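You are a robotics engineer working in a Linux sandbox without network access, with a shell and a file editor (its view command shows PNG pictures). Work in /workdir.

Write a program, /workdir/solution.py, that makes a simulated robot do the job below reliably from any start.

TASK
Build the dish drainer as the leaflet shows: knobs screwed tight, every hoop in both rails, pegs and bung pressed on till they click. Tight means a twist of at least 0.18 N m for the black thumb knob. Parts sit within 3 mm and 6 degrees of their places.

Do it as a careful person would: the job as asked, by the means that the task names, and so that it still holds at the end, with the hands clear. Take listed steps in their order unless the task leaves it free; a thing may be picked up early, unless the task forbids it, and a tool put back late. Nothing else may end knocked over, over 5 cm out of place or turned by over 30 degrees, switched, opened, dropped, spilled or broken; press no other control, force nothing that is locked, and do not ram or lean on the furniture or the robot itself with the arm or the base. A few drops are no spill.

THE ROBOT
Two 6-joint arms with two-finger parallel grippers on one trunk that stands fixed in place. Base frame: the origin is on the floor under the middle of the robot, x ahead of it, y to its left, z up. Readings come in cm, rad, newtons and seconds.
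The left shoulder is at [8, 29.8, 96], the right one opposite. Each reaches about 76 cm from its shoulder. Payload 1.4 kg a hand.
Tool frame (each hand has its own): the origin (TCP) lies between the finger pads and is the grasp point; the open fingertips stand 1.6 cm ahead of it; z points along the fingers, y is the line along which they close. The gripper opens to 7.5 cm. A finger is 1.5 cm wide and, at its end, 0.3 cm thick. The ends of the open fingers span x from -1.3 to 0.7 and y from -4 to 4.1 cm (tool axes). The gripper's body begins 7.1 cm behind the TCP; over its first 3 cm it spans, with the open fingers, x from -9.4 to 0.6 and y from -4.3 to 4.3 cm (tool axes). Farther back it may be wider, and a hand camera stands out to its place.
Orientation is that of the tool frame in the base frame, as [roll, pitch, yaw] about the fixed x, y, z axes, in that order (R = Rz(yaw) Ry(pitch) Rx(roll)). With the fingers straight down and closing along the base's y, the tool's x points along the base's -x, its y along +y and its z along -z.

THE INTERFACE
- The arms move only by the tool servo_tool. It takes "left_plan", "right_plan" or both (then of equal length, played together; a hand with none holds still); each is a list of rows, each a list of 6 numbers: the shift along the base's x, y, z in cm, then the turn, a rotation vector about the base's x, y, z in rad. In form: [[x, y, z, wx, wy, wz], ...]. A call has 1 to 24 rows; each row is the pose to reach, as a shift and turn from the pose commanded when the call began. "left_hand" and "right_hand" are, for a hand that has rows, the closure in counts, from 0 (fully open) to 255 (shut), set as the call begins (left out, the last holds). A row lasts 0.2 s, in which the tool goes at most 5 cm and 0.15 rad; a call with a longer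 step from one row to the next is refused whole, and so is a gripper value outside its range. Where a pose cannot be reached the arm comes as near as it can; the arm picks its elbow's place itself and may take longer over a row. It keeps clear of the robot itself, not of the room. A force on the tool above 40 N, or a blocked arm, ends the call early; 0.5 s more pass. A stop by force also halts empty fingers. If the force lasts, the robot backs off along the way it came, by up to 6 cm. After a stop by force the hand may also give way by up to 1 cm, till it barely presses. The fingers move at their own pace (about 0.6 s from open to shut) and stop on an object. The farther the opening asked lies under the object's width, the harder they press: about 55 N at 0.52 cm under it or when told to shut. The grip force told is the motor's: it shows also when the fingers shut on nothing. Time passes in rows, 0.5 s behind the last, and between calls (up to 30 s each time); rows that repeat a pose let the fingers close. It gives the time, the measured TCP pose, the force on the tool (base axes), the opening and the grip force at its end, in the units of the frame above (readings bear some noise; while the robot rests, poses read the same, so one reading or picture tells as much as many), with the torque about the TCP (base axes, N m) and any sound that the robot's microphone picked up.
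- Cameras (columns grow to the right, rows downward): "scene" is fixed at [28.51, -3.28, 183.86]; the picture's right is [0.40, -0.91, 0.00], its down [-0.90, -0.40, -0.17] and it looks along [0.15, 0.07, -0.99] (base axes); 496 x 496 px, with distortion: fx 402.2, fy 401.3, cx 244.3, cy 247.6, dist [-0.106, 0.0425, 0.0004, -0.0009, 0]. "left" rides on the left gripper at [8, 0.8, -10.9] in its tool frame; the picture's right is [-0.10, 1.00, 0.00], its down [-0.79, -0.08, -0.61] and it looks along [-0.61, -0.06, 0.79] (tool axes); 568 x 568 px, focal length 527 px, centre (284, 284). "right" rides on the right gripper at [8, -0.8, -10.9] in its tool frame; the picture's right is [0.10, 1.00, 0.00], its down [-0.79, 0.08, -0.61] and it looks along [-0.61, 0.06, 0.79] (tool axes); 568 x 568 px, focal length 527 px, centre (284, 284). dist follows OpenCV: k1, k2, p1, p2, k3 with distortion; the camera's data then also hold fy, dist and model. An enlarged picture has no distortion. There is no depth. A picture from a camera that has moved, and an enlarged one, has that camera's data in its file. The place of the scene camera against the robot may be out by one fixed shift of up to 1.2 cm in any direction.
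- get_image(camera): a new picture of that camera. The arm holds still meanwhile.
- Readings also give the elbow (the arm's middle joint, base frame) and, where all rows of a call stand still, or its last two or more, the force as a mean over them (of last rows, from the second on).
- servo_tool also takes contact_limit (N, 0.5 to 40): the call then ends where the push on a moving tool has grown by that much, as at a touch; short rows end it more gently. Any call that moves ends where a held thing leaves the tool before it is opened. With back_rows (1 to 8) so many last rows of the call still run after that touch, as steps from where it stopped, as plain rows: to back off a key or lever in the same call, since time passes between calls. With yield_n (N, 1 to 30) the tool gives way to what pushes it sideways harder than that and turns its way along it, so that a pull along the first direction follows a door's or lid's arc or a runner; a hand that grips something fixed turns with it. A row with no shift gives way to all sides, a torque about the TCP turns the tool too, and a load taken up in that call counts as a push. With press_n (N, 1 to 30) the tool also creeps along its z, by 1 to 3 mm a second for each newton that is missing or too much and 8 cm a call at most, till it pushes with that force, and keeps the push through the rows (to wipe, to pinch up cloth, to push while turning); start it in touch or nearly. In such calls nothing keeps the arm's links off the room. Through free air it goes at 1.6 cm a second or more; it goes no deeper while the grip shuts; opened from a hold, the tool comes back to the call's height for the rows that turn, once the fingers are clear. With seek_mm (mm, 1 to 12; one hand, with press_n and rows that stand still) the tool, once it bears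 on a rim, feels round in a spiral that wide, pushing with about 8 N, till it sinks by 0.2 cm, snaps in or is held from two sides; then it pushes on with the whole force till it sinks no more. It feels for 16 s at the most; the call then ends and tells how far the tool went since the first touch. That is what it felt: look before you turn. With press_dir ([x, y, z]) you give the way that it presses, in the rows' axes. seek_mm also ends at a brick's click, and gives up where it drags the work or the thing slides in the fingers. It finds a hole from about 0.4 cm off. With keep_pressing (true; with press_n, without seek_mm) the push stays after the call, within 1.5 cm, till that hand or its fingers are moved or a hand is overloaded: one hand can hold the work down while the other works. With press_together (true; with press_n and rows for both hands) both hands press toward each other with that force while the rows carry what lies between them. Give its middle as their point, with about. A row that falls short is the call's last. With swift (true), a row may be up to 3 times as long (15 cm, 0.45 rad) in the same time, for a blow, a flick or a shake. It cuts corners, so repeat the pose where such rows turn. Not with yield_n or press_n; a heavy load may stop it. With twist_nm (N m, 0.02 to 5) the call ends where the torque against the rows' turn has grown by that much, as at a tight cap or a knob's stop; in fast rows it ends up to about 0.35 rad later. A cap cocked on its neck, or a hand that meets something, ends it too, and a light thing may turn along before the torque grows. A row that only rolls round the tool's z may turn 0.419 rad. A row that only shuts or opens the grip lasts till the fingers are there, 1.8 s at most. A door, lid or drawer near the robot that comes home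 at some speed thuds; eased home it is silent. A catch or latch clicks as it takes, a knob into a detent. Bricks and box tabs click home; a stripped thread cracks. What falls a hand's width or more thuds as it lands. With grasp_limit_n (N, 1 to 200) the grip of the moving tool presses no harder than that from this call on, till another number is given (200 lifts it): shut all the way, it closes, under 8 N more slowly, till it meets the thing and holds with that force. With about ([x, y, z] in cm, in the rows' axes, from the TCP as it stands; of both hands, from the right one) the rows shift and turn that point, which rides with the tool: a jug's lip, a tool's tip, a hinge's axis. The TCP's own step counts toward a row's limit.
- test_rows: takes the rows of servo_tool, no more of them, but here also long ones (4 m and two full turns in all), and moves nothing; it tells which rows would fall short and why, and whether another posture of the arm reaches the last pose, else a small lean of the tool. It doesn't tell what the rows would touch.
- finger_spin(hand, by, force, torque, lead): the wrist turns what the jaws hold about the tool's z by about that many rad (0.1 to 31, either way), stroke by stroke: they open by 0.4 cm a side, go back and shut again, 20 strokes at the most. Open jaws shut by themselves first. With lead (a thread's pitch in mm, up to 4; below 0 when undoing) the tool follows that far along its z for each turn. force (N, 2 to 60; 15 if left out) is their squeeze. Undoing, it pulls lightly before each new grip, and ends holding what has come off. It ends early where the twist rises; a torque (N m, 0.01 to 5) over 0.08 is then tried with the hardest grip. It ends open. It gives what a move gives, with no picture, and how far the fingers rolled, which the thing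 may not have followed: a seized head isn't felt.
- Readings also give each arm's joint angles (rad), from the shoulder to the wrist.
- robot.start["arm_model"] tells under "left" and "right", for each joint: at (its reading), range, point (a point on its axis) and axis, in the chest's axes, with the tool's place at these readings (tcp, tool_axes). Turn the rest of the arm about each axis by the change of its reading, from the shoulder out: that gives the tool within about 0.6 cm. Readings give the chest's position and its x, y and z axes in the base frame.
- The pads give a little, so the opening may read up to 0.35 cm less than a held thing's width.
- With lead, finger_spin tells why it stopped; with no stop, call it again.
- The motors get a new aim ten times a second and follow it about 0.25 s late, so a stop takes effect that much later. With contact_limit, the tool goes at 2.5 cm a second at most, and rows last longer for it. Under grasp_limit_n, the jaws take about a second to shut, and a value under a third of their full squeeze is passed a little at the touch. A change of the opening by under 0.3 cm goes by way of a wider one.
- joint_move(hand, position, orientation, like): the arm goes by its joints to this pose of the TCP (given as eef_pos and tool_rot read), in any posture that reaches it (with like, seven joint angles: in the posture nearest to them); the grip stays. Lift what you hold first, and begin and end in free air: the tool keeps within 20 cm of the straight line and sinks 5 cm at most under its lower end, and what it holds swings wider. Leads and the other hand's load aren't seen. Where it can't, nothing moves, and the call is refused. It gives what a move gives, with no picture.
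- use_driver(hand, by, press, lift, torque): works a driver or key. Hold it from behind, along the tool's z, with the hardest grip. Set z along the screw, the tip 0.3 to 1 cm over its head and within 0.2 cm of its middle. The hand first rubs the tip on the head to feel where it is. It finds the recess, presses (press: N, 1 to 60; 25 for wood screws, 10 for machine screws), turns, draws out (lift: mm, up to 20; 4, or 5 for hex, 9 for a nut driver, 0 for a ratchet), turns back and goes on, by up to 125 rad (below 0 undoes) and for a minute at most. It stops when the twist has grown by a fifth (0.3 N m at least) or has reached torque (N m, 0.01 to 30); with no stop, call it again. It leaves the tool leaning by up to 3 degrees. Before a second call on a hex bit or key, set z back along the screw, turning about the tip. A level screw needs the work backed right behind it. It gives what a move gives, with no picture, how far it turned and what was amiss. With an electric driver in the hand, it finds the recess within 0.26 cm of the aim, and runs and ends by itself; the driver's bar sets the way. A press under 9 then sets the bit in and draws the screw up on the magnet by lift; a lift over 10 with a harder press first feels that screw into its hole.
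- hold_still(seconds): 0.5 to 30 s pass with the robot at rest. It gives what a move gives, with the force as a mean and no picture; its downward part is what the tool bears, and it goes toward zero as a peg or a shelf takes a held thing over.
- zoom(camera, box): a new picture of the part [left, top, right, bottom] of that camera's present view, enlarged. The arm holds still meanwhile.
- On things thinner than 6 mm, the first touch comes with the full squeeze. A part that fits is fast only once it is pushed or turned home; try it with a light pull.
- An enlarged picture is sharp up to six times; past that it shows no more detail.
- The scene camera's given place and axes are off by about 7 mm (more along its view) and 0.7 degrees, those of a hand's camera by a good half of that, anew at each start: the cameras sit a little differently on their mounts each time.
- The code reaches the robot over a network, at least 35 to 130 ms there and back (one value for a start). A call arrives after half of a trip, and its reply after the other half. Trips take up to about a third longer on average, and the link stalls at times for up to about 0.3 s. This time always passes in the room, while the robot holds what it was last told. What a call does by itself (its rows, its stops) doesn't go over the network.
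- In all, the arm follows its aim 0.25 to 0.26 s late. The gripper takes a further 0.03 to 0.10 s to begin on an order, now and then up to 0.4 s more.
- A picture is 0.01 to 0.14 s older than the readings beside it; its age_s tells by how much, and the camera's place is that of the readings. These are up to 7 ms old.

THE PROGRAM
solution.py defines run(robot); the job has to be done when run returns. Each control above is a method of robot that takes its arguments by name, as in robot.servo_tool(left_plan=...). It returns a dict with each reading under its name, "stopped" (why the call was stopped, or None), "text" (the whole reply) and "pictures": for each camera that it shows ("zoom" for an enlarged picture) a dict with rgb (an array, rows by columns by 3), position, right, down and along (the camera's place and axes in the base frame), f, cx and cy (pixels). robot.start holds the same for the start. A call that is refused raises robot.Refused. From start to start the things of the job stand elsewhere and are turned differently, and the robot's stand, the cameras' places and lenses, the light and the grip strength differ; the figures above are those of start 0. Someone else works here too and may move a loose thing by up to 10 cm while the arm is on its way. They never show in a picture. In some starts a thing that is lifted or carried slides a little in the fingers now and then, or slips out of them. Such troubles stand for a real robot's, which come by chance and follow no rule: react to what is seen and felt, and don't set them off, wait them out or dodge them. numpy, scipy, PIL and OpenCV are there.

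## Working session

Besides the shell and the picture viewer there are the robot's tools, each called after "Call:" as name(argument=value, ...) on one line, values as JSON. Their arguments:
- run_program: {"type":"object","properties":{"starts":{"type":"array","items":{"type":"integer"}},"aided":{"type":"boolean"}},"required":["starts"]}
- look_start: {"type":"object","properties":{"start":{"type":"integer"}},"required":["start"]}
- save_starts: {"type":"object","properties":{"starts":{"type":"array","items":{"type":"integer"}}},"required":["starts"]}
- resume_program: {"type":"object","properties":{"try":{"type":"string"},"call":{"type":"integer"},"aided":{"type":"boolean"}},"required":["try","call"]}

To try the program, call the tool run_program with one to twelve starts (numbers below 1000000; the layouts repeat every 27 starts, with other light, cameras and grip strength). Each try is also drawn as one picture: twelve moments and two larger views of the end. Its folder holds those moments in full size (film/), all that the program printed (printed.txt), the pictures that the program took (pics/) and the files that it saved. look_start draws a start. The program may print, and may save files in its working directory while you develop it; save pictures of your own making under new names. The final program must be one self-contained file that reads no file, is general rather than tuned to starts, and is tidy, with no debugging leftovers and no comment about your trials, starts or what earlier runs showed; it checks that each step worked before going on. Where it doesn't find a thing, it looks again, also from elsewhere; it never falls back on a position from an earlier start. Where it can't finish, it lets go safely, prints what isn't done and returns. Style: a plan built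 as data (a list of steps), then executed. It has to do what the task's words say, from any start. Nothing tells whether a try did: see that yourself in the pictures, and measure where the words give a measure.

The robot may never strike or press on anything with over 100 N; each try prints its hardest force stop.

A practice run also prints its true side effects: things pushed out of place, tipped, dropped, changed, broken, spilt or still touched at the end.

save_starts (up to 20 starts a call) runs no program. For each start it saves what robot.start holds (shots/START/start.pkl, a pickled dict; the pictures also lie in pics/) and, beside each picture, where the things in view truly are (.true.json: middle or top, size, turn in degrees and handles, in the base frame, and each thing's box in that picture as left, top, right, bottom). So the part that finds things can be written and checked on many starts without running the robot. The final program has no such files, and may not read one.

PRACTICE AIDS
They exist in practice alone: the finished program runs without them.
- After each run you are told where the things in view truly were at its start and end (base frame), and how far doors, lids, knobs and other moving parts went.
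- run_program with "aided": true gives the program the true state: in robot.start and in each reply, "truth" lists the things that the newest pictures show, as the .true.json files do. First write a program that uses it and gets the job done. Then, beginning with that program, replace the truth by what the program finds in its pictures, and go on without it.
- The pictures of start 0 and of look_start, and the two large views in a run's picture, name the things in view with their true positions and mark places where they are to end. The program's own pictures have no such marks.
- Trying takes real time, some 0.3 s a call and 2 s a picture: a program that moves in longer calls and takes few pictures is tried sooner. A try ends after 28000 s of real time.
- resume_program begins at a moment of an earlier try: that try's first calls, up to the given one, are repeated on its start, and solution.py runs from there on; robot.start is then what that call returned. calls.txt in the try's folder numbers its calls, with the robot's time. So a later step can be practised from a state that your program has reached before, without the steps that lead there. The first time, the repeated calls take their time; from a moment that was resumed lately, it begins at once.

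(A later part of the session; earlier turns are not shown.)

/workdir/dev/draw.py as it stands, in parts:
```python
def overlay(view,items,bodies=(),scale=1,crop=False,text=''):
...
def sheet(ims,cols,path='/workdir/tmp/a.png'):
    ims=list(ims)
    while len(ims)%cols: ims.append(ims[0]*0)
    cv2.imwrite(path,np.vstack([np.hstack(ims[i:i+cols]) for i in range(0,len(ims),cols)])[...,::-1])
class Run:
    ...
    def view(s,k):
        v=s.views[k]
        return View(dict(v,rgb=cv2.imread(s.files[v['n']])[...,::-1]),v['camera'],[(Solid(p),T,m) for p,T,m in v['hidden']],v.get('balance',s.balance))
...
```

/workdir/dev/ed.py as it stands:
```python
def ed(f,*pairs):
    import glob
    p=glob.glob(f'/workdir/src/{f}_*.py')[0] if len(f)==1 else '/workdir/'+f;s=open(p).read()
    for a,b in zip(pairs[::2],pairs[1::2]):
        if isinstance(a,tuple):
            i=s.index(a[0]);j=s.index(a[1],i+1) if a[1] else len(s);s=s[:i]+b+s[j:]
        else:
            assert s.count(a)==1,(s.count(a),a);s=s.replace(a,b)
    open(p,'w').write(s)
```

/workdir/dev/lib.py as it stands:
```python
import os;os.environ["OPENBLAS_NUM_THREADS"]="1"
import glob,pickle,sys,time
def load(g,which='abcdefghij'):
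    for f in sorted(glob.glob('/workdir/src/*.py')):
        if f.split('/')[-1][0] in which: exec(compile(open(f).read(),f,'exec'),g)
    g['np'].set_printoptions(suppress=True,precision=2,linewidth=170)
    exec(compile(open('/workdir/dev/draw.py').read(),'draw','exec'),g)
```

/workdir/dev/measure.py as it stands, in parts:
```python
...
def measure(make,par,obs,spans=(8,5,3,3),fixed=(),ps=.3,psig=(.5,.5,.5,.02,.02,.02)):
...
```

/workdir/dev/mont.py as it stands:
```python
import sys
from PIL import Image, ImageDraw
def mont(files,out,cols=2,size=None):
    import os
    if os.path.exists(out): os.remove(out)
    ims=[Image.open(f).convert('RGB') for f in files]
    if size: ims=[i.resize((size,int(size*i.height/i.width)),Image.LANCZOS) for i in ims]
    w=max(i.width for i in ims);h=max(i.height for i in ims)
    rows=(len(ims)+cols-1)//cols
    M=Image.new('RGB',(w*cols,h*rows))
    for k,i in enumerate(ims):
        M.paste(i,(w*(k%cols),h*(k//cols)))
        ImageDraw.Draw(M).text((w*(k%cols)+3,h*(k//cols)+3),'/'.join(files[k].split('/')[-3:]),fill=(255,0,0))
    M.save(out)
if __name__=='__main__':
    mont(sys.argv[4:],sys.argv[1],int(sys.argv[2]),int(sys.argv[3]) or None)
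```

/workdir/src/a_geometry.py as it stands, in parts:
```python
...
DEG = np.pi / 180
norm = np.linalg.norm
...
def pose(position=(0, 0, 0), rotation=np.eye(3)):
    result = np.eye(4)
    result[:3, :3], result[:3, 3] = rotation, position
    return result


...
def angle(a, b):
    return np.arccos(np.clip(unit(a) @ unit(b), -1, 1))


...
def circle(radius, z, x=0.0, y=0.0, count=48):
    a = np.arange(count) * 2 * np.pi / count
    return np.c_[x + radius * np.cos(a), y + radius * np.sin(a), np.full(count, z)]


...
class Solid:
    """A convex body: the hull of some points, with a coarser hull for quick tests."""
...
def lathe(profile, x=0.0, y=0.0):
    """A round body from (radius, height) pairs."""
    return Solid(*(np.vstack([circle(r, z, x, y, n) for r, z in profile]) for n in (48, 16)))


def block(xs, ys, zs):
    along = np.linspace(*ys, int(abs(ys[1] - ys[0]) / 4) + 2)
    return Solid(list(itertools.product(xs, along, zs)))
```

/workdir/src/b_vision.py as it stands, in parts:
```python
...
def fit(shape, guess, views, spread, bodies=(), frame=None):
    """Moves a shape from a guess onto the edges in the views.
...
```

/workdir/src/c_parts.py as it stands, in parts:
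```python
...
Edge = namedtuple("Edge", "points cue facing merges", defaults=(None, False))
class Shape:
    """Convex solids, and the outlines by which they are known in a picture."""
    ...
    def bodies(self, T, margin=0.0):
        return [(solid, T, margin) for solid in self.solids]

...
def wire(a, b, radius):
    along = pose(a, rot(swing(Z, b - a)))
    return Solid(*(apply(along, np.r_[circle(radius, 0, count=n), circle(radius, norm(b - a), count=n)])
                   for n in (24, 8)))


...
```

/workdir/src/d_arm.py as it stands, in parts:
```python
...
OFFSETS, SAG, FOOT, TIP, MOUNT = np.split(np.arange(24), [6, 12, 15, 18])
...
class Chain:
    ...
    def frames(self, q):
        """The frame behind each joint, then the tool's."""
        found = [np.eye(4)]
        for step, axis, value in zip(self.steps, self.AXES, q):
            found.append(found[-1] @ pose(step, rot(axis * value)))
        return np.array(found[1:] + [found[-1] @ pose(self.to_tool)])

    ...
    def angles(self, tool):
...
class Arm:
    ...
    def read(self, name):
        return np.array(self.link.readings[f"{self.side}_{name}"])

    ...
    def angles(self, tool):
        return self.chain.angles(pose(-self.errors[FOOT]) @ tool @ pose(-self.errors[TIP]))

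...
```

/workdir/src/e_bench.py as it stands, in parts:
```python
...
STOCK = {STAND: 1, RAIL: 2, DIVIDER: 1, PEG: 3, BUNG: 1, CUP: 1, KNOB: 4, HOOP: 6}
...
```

Call:
run_program(starts=[10,16,2])

```text
start 10: the program ran to its end; ended at 535 s after 207 calls; force stops 0; side effects: none; picture: runs/011_start10/film.png
truly, at the start (base frame, cm): drainer base middle [52.0, 11.0, 76.5], turned -90.0 degrees; beech rail middle [31.5, 16.0, 75.7], turned -90.0 degrees; beech rail middle [37.5, 16.0, 75.7], turned -90.0 degrees; wire hoop middle [34.8, 42.0, 80.2], turned -90.0 degrees; wire hoop middle [39.4, 42.0, 80.2], turned -90.0 degrees; wire hoop middle [44.0, 42.0, 80.2], turned -90.0 degrees; wire hoop middle [48.6, 42.0, 80.2], turned -90.0 degrees; wire hoop middle [53.2, 42.0, 80.2], turned -90.0 degrees; wire hoop middle [57.8, 42.0, 80.2], turned -90.0 degrees; cutlery cup middle [33.7, -10.3, 78.7], turned -16.0 degrees; cutlery divider middle [48.0, -14.4, 79.6], turned -13.0 degrees; black thumb knob middle [27.0, 24.5, 75.2], turned -157.0 degrees; black thumb knob middle [48.1, -20.4, 75.6], turned -72.0 degrees; black thumb knob middle [26.1, -13.4, 74.9], turned -98.0 degrees; black thumb knob middle [28.9, -17.7, 75.6], turned -177.0 degrees; glass peg middle [41.8, -16.2, 79.4], turned 94.0 degrees
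truly, at the end (base frame, cm): drainer base middle [52.0, 11.0, 76.5], turned -90.0 degrees; beech rail middle [31.5, 16.0, 75.7], turned -90.0 degrees; beech rail middle [37.5, 16.0, 75.7], turned -90.0 degrees; wire hoop middle [34.8, 42.0, 80.2], turned -90.0 degrees; wire hoop middle [39.4, 42.0, 80.2], turned -90.0 degrees; wire hoop middle [44.0, 42.0, 80.2], turned -90.0 degrees; wire hoop middle [48.6, 42.0, 80.2], turned -90.0 degrees; wire hoop middle [53.2, 42.0, 80.2], turned -90.0 degrees; wire hoop middle [57.8, 42.0, 80.2], turned -90.0 degrees; cutlery cup middle [33.7, -10.3, 78.7], turned -16.0 degrees; cutlery divider middle [48.0, -14.4, 79.6], turned -13.0 degrees; black thumb knob middle [27.0, 24.5, 75.2], turned -157.0 degrees; black thumb knob middle [41.9, -20.4, 75.6], turned -72.0 degrees; black thumb knob middle [28.9, -17.7, 75.6], turned -177.0 degrees; glass peg middle [41.8, -16.2, 79.4], turned 94.0 degrees; glass peg middle [57.8, -23.9, 79.4], turned -69.0 degrees
pics 46
calls 207 pics 79 sim 534.9 real 398 cpu 96

start 16: the program ran to its end; ended at 551 s after 208 calls; force stops 0; side effects: none; picture: runs/011_start16/film.png
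truly, at the start (base frame, cm): drainer base middle [52.1, -1.0, 76.5], turned -90.0 degrees; beech rail middle [31.6, 3.9, 75.7], turned -90.0 degrees; beech rail middle [37.6, 3.9, 75.7], turned -90.0 degrees; wire hoop middle [34.9, 29.9, 80.2], turned -90.0 degrees; wire hoop middle [39.5, 29.9, 80.2], turned -90.0 degrees; wire hoop middle [44.1, 30.0, 80.2], turned -90.0 degrees; wire hoop middle [48.7, 30.0, 80.2], turned -90.0 degrees; wire hoop middle [53.3, 30.0, 80.2], turned -90.0 degrees; wire hoop middle [57.9, 30.0, 80.2], turned -90.0 degrees; cutlery cup middle [49.6, -26.4, 78.7], turned -14.0 degrees; cutlery divider middle [43.7, -47.2, 75.9], turned 28.0 degrees; black thumb knob middle [26.5, -1.4, 74.9], turned 144.0 degrees; black thumb knob middle [26.4, -34.9, 75.3], turned 93.0 degrees; black thumb knob middle [29.5, -23.5, 75.6], turned -162.0 degrees; black thumb knob middle [28.8, -17.2, 75.6], turned -171.0 degrees; glass peg middle [33.9, -35.5, 79.4], turned -90.0 degrees
truly, at the end (base frame, cm): drainer base middle [52.1, -1.0, 76.5], turned -90.0 degrees; beech rail middle [31.6, 3.9, 75.7], turned -90.0 degrees; beech rail middle [37.6, 3.9, 75.7], turned -90.0 degrees; wire hoop middle [34.9, 29.9, 80.2], turned -90.0 degrees; wire hoop middle [39.5, 29.9, 80.2], turned -90.0 degrees; wire hoop middle [44.1, 30.0, 80.2], turned -90.0 degrees; wire hoop middle [48.7, 30.0, 80.2], turned -90.0 degrees; wire hoop middle [53.3, 30.0, 80.2], turned -90.0 degrees; wire hoop middle [57.9, 30.0, 80.2], turned -90.0 degrees; cutlery cup middle [49.6, -26.4, 78.7], turned -14.0 degrees; cutlery divider middle [43.7, -47.2, 75.9], turned 28.0 degrees; black thumb knob middle [26.5, -1.4, 74.9], turned 144.0 degrees; black thumb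 knob middle [33.3, -28.5, 75.6], turned -161.0 degrees; black thumb knob middle [28.8, -17.2, 75.6], turned -171.0 degrees; glass peg middle [33.9, -35.5, 79.4], turned -90.0 degrees; glass peg middle [63.3, -26.9, 79.4], turned 2.0 degrees
pics 49
calls 208 pics 80 sim 550.8 real 399 cpu 88

start 2: the program ran to its end; ended at 366 s after 129 calls; force stops 0; side effects: none; picture: runs/011_start2/film.png
truly, at the start (base frame, cm): drainer base middle [60.9, 3.4, 76.5], turned -90.0 degrees; beech rail middle [37.4, 12.8, 75.7], turned -96.0 degrees; beech rail middle [46.4, 8.4, 75.7], turned -90.0 degrees; wire hoop middle [43.7, 34.4, 80.2], turned -90.0 degrees; wire hoop middle [48.3, 34.4, 80.2], turned -90.0 degrees; wire hoop middle [52.9, 34.4, 80.2], turned -90.0 degrees; wire hoop middle [57.5, 34.4, 80.2], turned -90.0 degrees; wire hoop middle [62.1, 34.4, 80.2], turned -90.0 degrees; wire hoop middle [66.7, 34.4, 80.2], turned -90.0 degrees; cutlery cup middle [74.4, -25.9, 78.5], turned -151.0 degrees; cutlery divider middle [61.3, -28.5, 79.6], turned 41.0 degrees; black thumb knob middle [48.0, -15.6, 75.6], turned -17.0 degrees; black thumb knob middle [43.2, -18.2, 75.6], turned 16.0 degrees; black thumb knob middle [37.6, -11.5, 75.6], turned -84.0 degrees; black thumb knob middle [54.9, -19.8, 75.6], turned -169.0 degrees; glass peg middle [38.5, -31.6, 79.4], turned -57.0 degrees
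truly, at the end (base frame, cm): drainer base middle [60.9, 3.4, 76.5], turned -90.0 degrees; beech rail middle [37.4, 12.8, 75.7], turned -96.0 degrees; beech rail middle [46.4, 8.4, 75.7], turned -90.0 degrees; wire hoop middle [43.7, 34.4, 80.2], turned -90.0 degrees; wire hoop middle [48.3, 34.4, 80.2], turned -90.0 degrees; wire hoop middle [52.9, 34.4, 80.2], turned -90.0 degrees; wire hoop middle [57.5, 34.4, 80.2], turned -90.0 degrees; wire hoop middle [62.1, 34.4, 80.2], turned -90.0 degrees; wire hoop middle [66.7, 34.4, 80.2], turned -90.0 degrees; cutlery cup middle [74.4, -25.9, 78.5], turned -151.0 degrees; cutlery divider middle [61.3, -28.5, 79.6], turned 41.0 degrees; black thumb knob middle [48.0, -15.6, 75.6], turned -17.0 degrees; black thumb knob middle [43.2, -18.2, 75.6], turned 16.0 degrees; black thumb knob middle [37.6, -11.5, 75.6], turned -84.0 degrees; black thumb knob middle [54.9, -19.8, 75.6], turned -169.0 degrees; glass peg middle [38.5, -31.6, 79.4], turned -57.0 degrees
Traceback (most recent call last):
  File "solution.py", line 1221, in run
    try: _run(robot)
         ~~~~^^^^^^^
  File "solution.py", line 1181, in run
    b.survey()
    ~~~~~~~~^^
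  File "solution.py", line 1153, in survey
    for view in itertools.islice(self.sweep(near), 30):
                ~~~~~~~~~~~~~~~~^^^^^^^^^^^^^^^^^^^^^^
  File "solution.py", line 1144, in sweep
    self.travel(arm, tool)
    ~~~~~~~~~~~^^^^^^^^^^^
  File "solution.py", line 921, in travel
    arm.play(poses, rest)
    ~~~~~~~~^^^^^^^^^^^^^
  File "solution.py", line 810, in play
    raise Trouble(f"the {self.side} arm was stopped: {reply['stopped'] or 'out of reach'}")
<run_path>.Trouble: the right arm was stopped: stopped in row 15 (right hand): the arm was blocked; the commanded pose is now the measured one
calls 129 pics 46 sim 366.4 real 280 cpu 87
```

```bash
cd /workdir/dev; cat > t.py <<'E'
from lib import *
load(globals())
R=Run('011_start2')
for c,n,k,r in R.D['moves'][-5:]: print(c,r['time_s'],*[r['right_'+x] for x in('eef_pos','tool_rot','contact_force','joint angles')],r['left_eef_pos'])
E
python t.py; cd ..; ls runs/011_start2/film; python dev/mont.py tmp/a.png 2 600 $(ls runs/011_start2/film/* | tail -2)
```

```text
123 349.9 [21.96, -29.35, 103.8] [3.101, 0.347, 3.139] [1.8, 1.9, 3.8] [0.0, -0.539, 0.0, 1.976, 1.358, 1.531, 0.0] [23.36, 29.76, 103.6]
124 354.1 [21.91, -29.34, 103.78] [3.102, 0.344, -3.141] [2.5, 0.6, 1.2] [0.0, -0.539, 0.0, 1.977, 1.36, 1.531, 0.0] [54.02, 32.48, 96.49]
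126 357.7 [21.89, -29.33, 103.77] [3.102, 0.344, -3.141] [0.4, 1.3, 1.0] [0.0, -0.539, 0.0, 1.977, 1.36, 1.529, -0.002] [57.19, 49.36, 93.8]
128 362.7 [21.88, -29.33, 103.76] [3.102, 0.344, -3.141] [1.0, 1.0, 0.8] [-0.002, -0.539, 0.0, 1.977, 1.36, 1.529, -0.002] [23.53, 29.8, 103.72]
129 366.4 [29.12, -44.56, 97.19] [2.956, 0.365, 3.056] [-1.9, 2.8, -3.5] [-0.691, -0.047, 0.0, 1.902, 1.089, 1.213, -0.602] [23.53, 29.79, 103.71]
00_0s.png
01_25s.png
02_51s.png
03_71s.png
04_88s.png
05_108s.png
06_141s.png
07_174s.png
08_207s.png
09_249s.png
10_317s.png
11_366s.png
```

View /workdir/tmp/a.png

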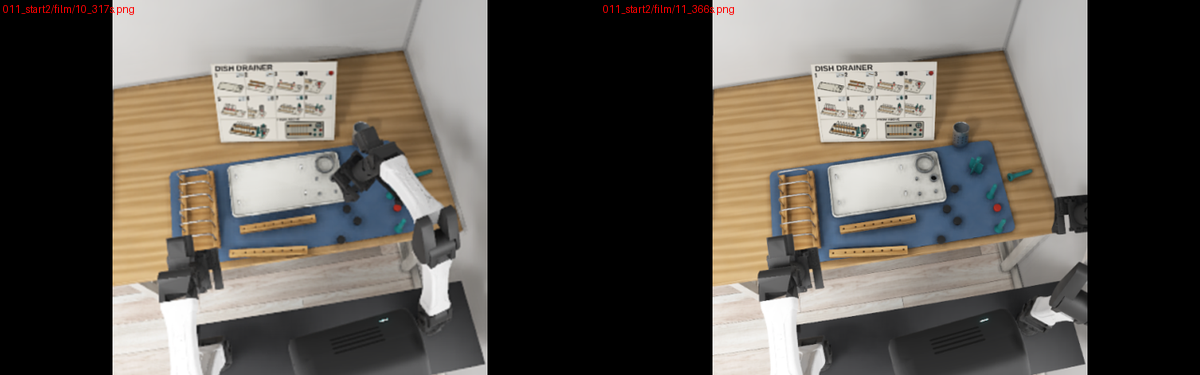

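```bash
cd /workdir/dev; python - <<'E'
from ed import ed
ed('c','LINK = ','WRIST_MOTORS = Shape([block((-10, 4), (-4, 4), (-4, 11))])\nLINK = ')
ed('d','''    def room(self, tool):''','''    def frames(self, tool):
        return pose(self.errors[FOOT]) @ self.chain.frames(self.angles(tool))

    def room(self, tool):''')
ed('e','1)), tool)]\n','1)), tool), (WRIST_MOTORS, arm.frames(tool)[3])]\n','arm.chain.frames(arm.angles(arm.tool))[1:3]','arm.frames(arm.tool)[1:3]','right - 22','right - 18')
E
cat > m_close.py <<'E'
from lib import *
load(globals());exec(open('measure.py').read())
P={p.name:p for p in STOCK};OBS={}
for n in('011_start10','011_start16'):
    R=Run(n);th=[(P[k],T) for k,T in R.D['things']]
    for name,T,k in R.D['close']:
        v=R.view(k);v.hidden_by+=[b for p,U in th if norm(U-T)>0 for b in p.bodies(U,.15)]
        f=fit(P[name],T,[v],[.3,.3,.2,4,4,3]);OBS.setdefault(name,[]).append((v,f))
if __name__=='__main__':
    ims=[overlay(v,[(P[n],f.pose,(255,0,0))],scale=2,crop=250,text=f'{f.support:.2f} {f.pose[2,3]:.2f} {angle(f.pose[:3,2],Z)/DEG:.1f}') for n in('cup','hoop','knob') for v,f in OBS[n][::len(OBS[n])//6][:6]]
    sheet(ims,6)
    for n in OBS: print(n,np.array([f.support for v,f in OBS[n]]))
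E
python m_close.py
```

```text
hoop [0.64 0.56 0.69 0.74 0.67 0.79 0.69 0.68 0.69 0.74 0.75 0.74 0.69 0.76 0.72 0.68 0.73 0.65]
knob [0.12 0.13 0.08 0.55 0.62 0.44 0.8  0.57 0.   0.65 0.54 0.63 0.   0.11 0.04 0.69]
cup [0.7  0.68 0.57 0.71 0.56 0.59 0.74 0.85 0.5  0.5  0.82 0.82]
divider [0.57 0.58 0.56 0.62 0.6  0.56]
peg [0.62 0.5  0.6  0.71 0.66 0.68]
bung [0.9  0.87 0.91 0.86 0.87 0.8 ]
```

View /workdir/tmp/a.png

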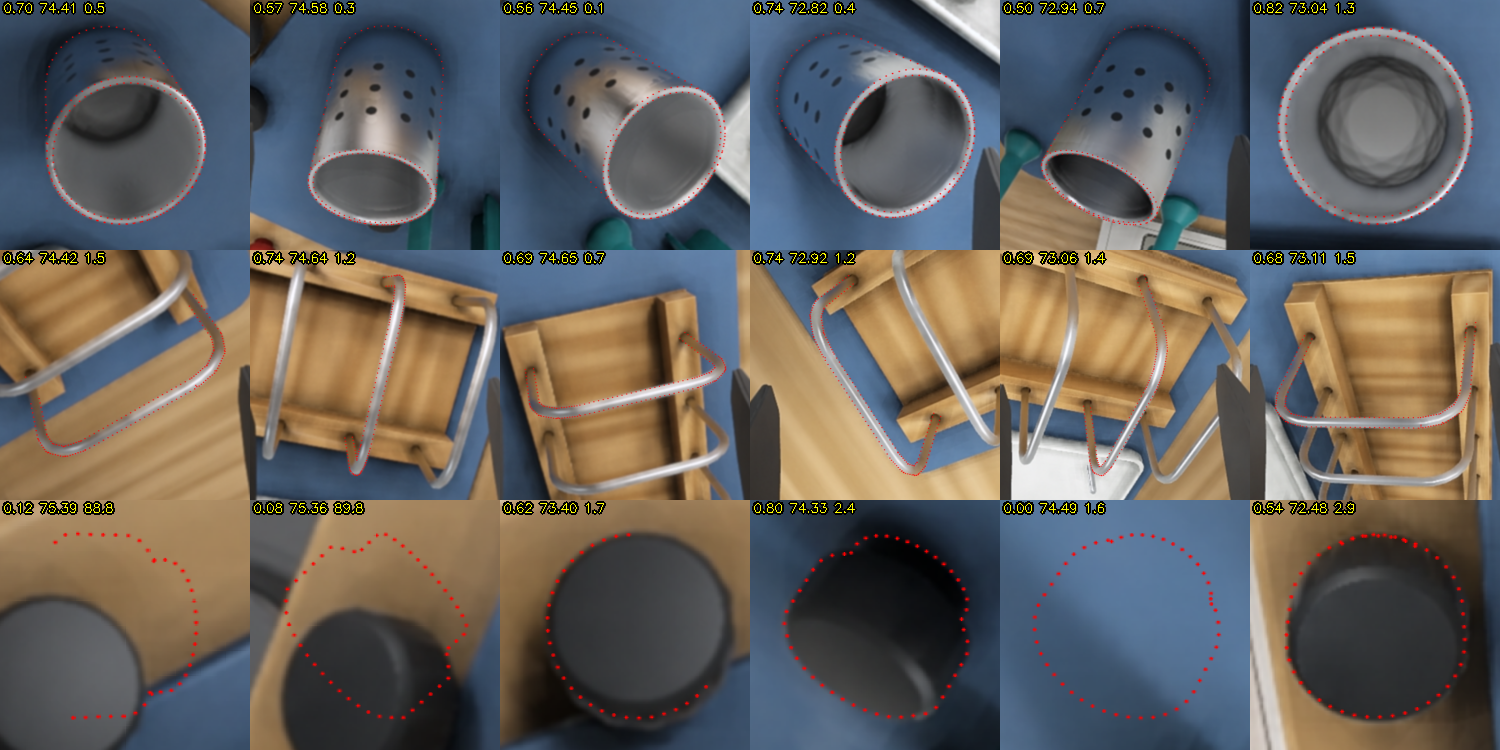

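```bash
cd /workdir/dev; cat > t.py <<'E'
__name__='x';exec(open('m_close.py').read());ims=[]
def do(n,make,par,fixed=()):
    obs=[(v,f.pose) for v,f in OBS[n] if f.support>.43];print(n,end=' ')
    S,Ts=measure(make,par,obs,(7,5,4,3,3),fixed,psig=(.1,.1,.1,.02,.02,.02));print('  z',np.array([T[2,3] for T in Ts]),np.array([fit(S,T,[v],[.1,.1,.1,1,1,1]).support for (v,_),T in zip(obs,Ts)]))
print([Run(n).D['base'][2,3] for n in('011_start10','011_start16')])
def hoop(c,cz,r,s,k,n):
    P=np.array([(s,0,0)]+[(s-c+c*np.cos(a)*(k if 0<a<1.5 else 1),0,10-cz+cz*np.sin(a)*(k if 0<a<1.5 else 1)) for a in np.linspace(0,np.pi/2,n+1)]);P=np.r_[P,P[::-1]*[-1,1,1]]
    return Shape([wire(a,b,r) for a,b in zip(P,P[1:])],cue='any')
for n in(2,3,4): do('hoop',hoop,dict(c=2,cz=2,r=.25,s=5,k=1,n=n),('s','n'))
do('knob',lambda r0,z0,z1,r1,z2,r2,h:Shape([lathe([(r0,z0),(r1,z1),(r1,z2),(r2,h)]),lathe([(r0,0),(r0,z0+.1)])],cue='dark'),dict(r0=1,z0=.45,z1=.7,r1=1.35,z2=1.6,r2=1.2,h=1.8),('h',))
do('cup',lambda r,ri,c,h,rb:Shape([lathe([(rb-c,0),(rb,c),(r,h)])],[Edge(circle(r,h),'grey',Z),Edge(circle(ri,h),'dark',Z)],'any'),dict(r=2.9,ri=2.7,c=.1,h=8,rb=2.9),('r',))
do('peg',lambda r0,z0,r1,z1,z2,r2,h,r3:Shape([lathe([(r0,0),(r0,z0),(r1,z1)]),lathe([(r1,z1-.2),(r3,z2),(r2,h)])],cue='teal'),dict(r0=1.48,z0=.5,r1=.73,z1=1.95,z2=8.85,r2=.45,h=9.4,r3=.73),('h',))
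do('bung',lambda r0,z0,r1,z1,r2,h,c:Shape([lathe([(r0-c,0),(r0,c),(r0,z0+.1)]),lathe([(r1,z0),(r1,z1),(r2,h)])],cue='red'),dict(r0=.9,z0=.86,r1=1.3,z1=1.8,r2=1.12,h=2,c=.14))
do('divider',lambda a,t,z0,c,r1,z2,r2,h:Shape([Solid([[x*k+y*(1-k),y*k+x*(1-k),z] for x0,z in((a-c,0),(a,c),(a,z0)) for x in(x0,-x0) for y in(t,-t)]) for k in(0,1)]+[lathe([(r1,z0-.2),(r1,z2),(r2,h)])],cue='teal'),dict(a=2.5,t=.12,z0=7.2,c=.32,r1=.7,z2=9.6,r2=.55,h=9.8),('h',))
E
time python t.py
```

```text
[np.float64(74.36445044491936), np.float64(72.88069161437936)]
hoop median 0.32659298544182036 2931
c=1.852, cz=1.724, r=0.260, k=0.911
  z [74.44 74.52 74.65 74.62 74.62 74.69 74.71 74.55 74.55 72.98 73.08 73.18 73.13 73.09 72.91 73.23 73.13 73.4 ] [0.73 0.65 0.69 0.81 0.76 0.81 0.75 0.73 0.72 0.8  0.79 0.78 0.75 0.81 0.82 0.82 0.77 0.74]
hoop median 0.2777538092051941 3176
c=2.037, cz=1.874, r=0.261, k=0.946
  z [74.45 74.53 74.68 74.65 74.65 74.66 74.73 74.57 74.55 72.97 73.1  73.19 73.13 73.08 72.94 73.23 73.19 73.42] [0.72 0.67 0.74 0.83 0.78 0.8  0.77 0.75 0.73 0.82 0.79 0.83 0.76 0.83 0.85 0.83 0.78 0.76]
hoop median 0.25936433494379596 3398
c=2.059, cz=1.963, r=0.261, k=0.954
  z [74.47 74.54 74.68 74.68 74.66 74.66 74.77 74.58 74.56 72.99 73.09 73.19 73.15 73.09 72.95 73.25 73.2  73.42] [0.75 0.7  0.71 0.83 0.78 0.81 0.78 0.74 0.75 0.84 0.8  0.83 0.76 0.83 0.86 0.84 0.79 0.74]
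knob median 0.3073313674490237 337
r0=0.972, z0=0.399, z1=0.649, r1=1.368, z2=1.630, r2=1.214
  z [73.36 73.42 73.33 74.29 74.23 72.3  72.5  72.28 73.51] [0.56 0.63 0.51 0.85 0.62 0.65 0.7  0.57 0.87]
cup median 0.19650357894387938 2115
ri=2.686, c=0.038, h=8.005, rb=2.877
  z [74.42 74.52 74.6  74.4  74.45 74.42 72.81 72.89 72.93 72.81 73.04 72.97] [0.71 0.68 0.56 0.71 0.56 0.6  0.74 0.86 0.5  0.49 0.83 0.84]
peg median 0.1914047937186183 426
r0=1.494, z0=0.440?, r1=0.792, z1=1.700?, z2=8.890?, r2=0.456, r3=0.678
  z [74.23 74.28 74.16 72.73 72.71 72.72] [0.6  0.56 0.64 0.75 0.75 0.75]
bung median 0.10592842654637025 279
r0=0.935, z0=0.876?, r1=1.306, z1=1.803?, r2=1.149?, h=1.983?, c=0.168?
  z [73.59 73.41 73.61 72.32 72.25 72.2 ] [0.91 0.88 0.92 0.88 0.88 0.81]
divider median 0.13276862675482448 562
a=2.482, t=0.143, z0=7.206, c=0.391, r1=0.679, z2=9.654, r2=0.541
  z [74.11 74.06 74.06 74.06 74.02 74.16] [0.62 0.63 0.64 0.66 0.63 0.6 ]
real	0m18.628s
user	0m18.146s
sys	0m0.287s
```

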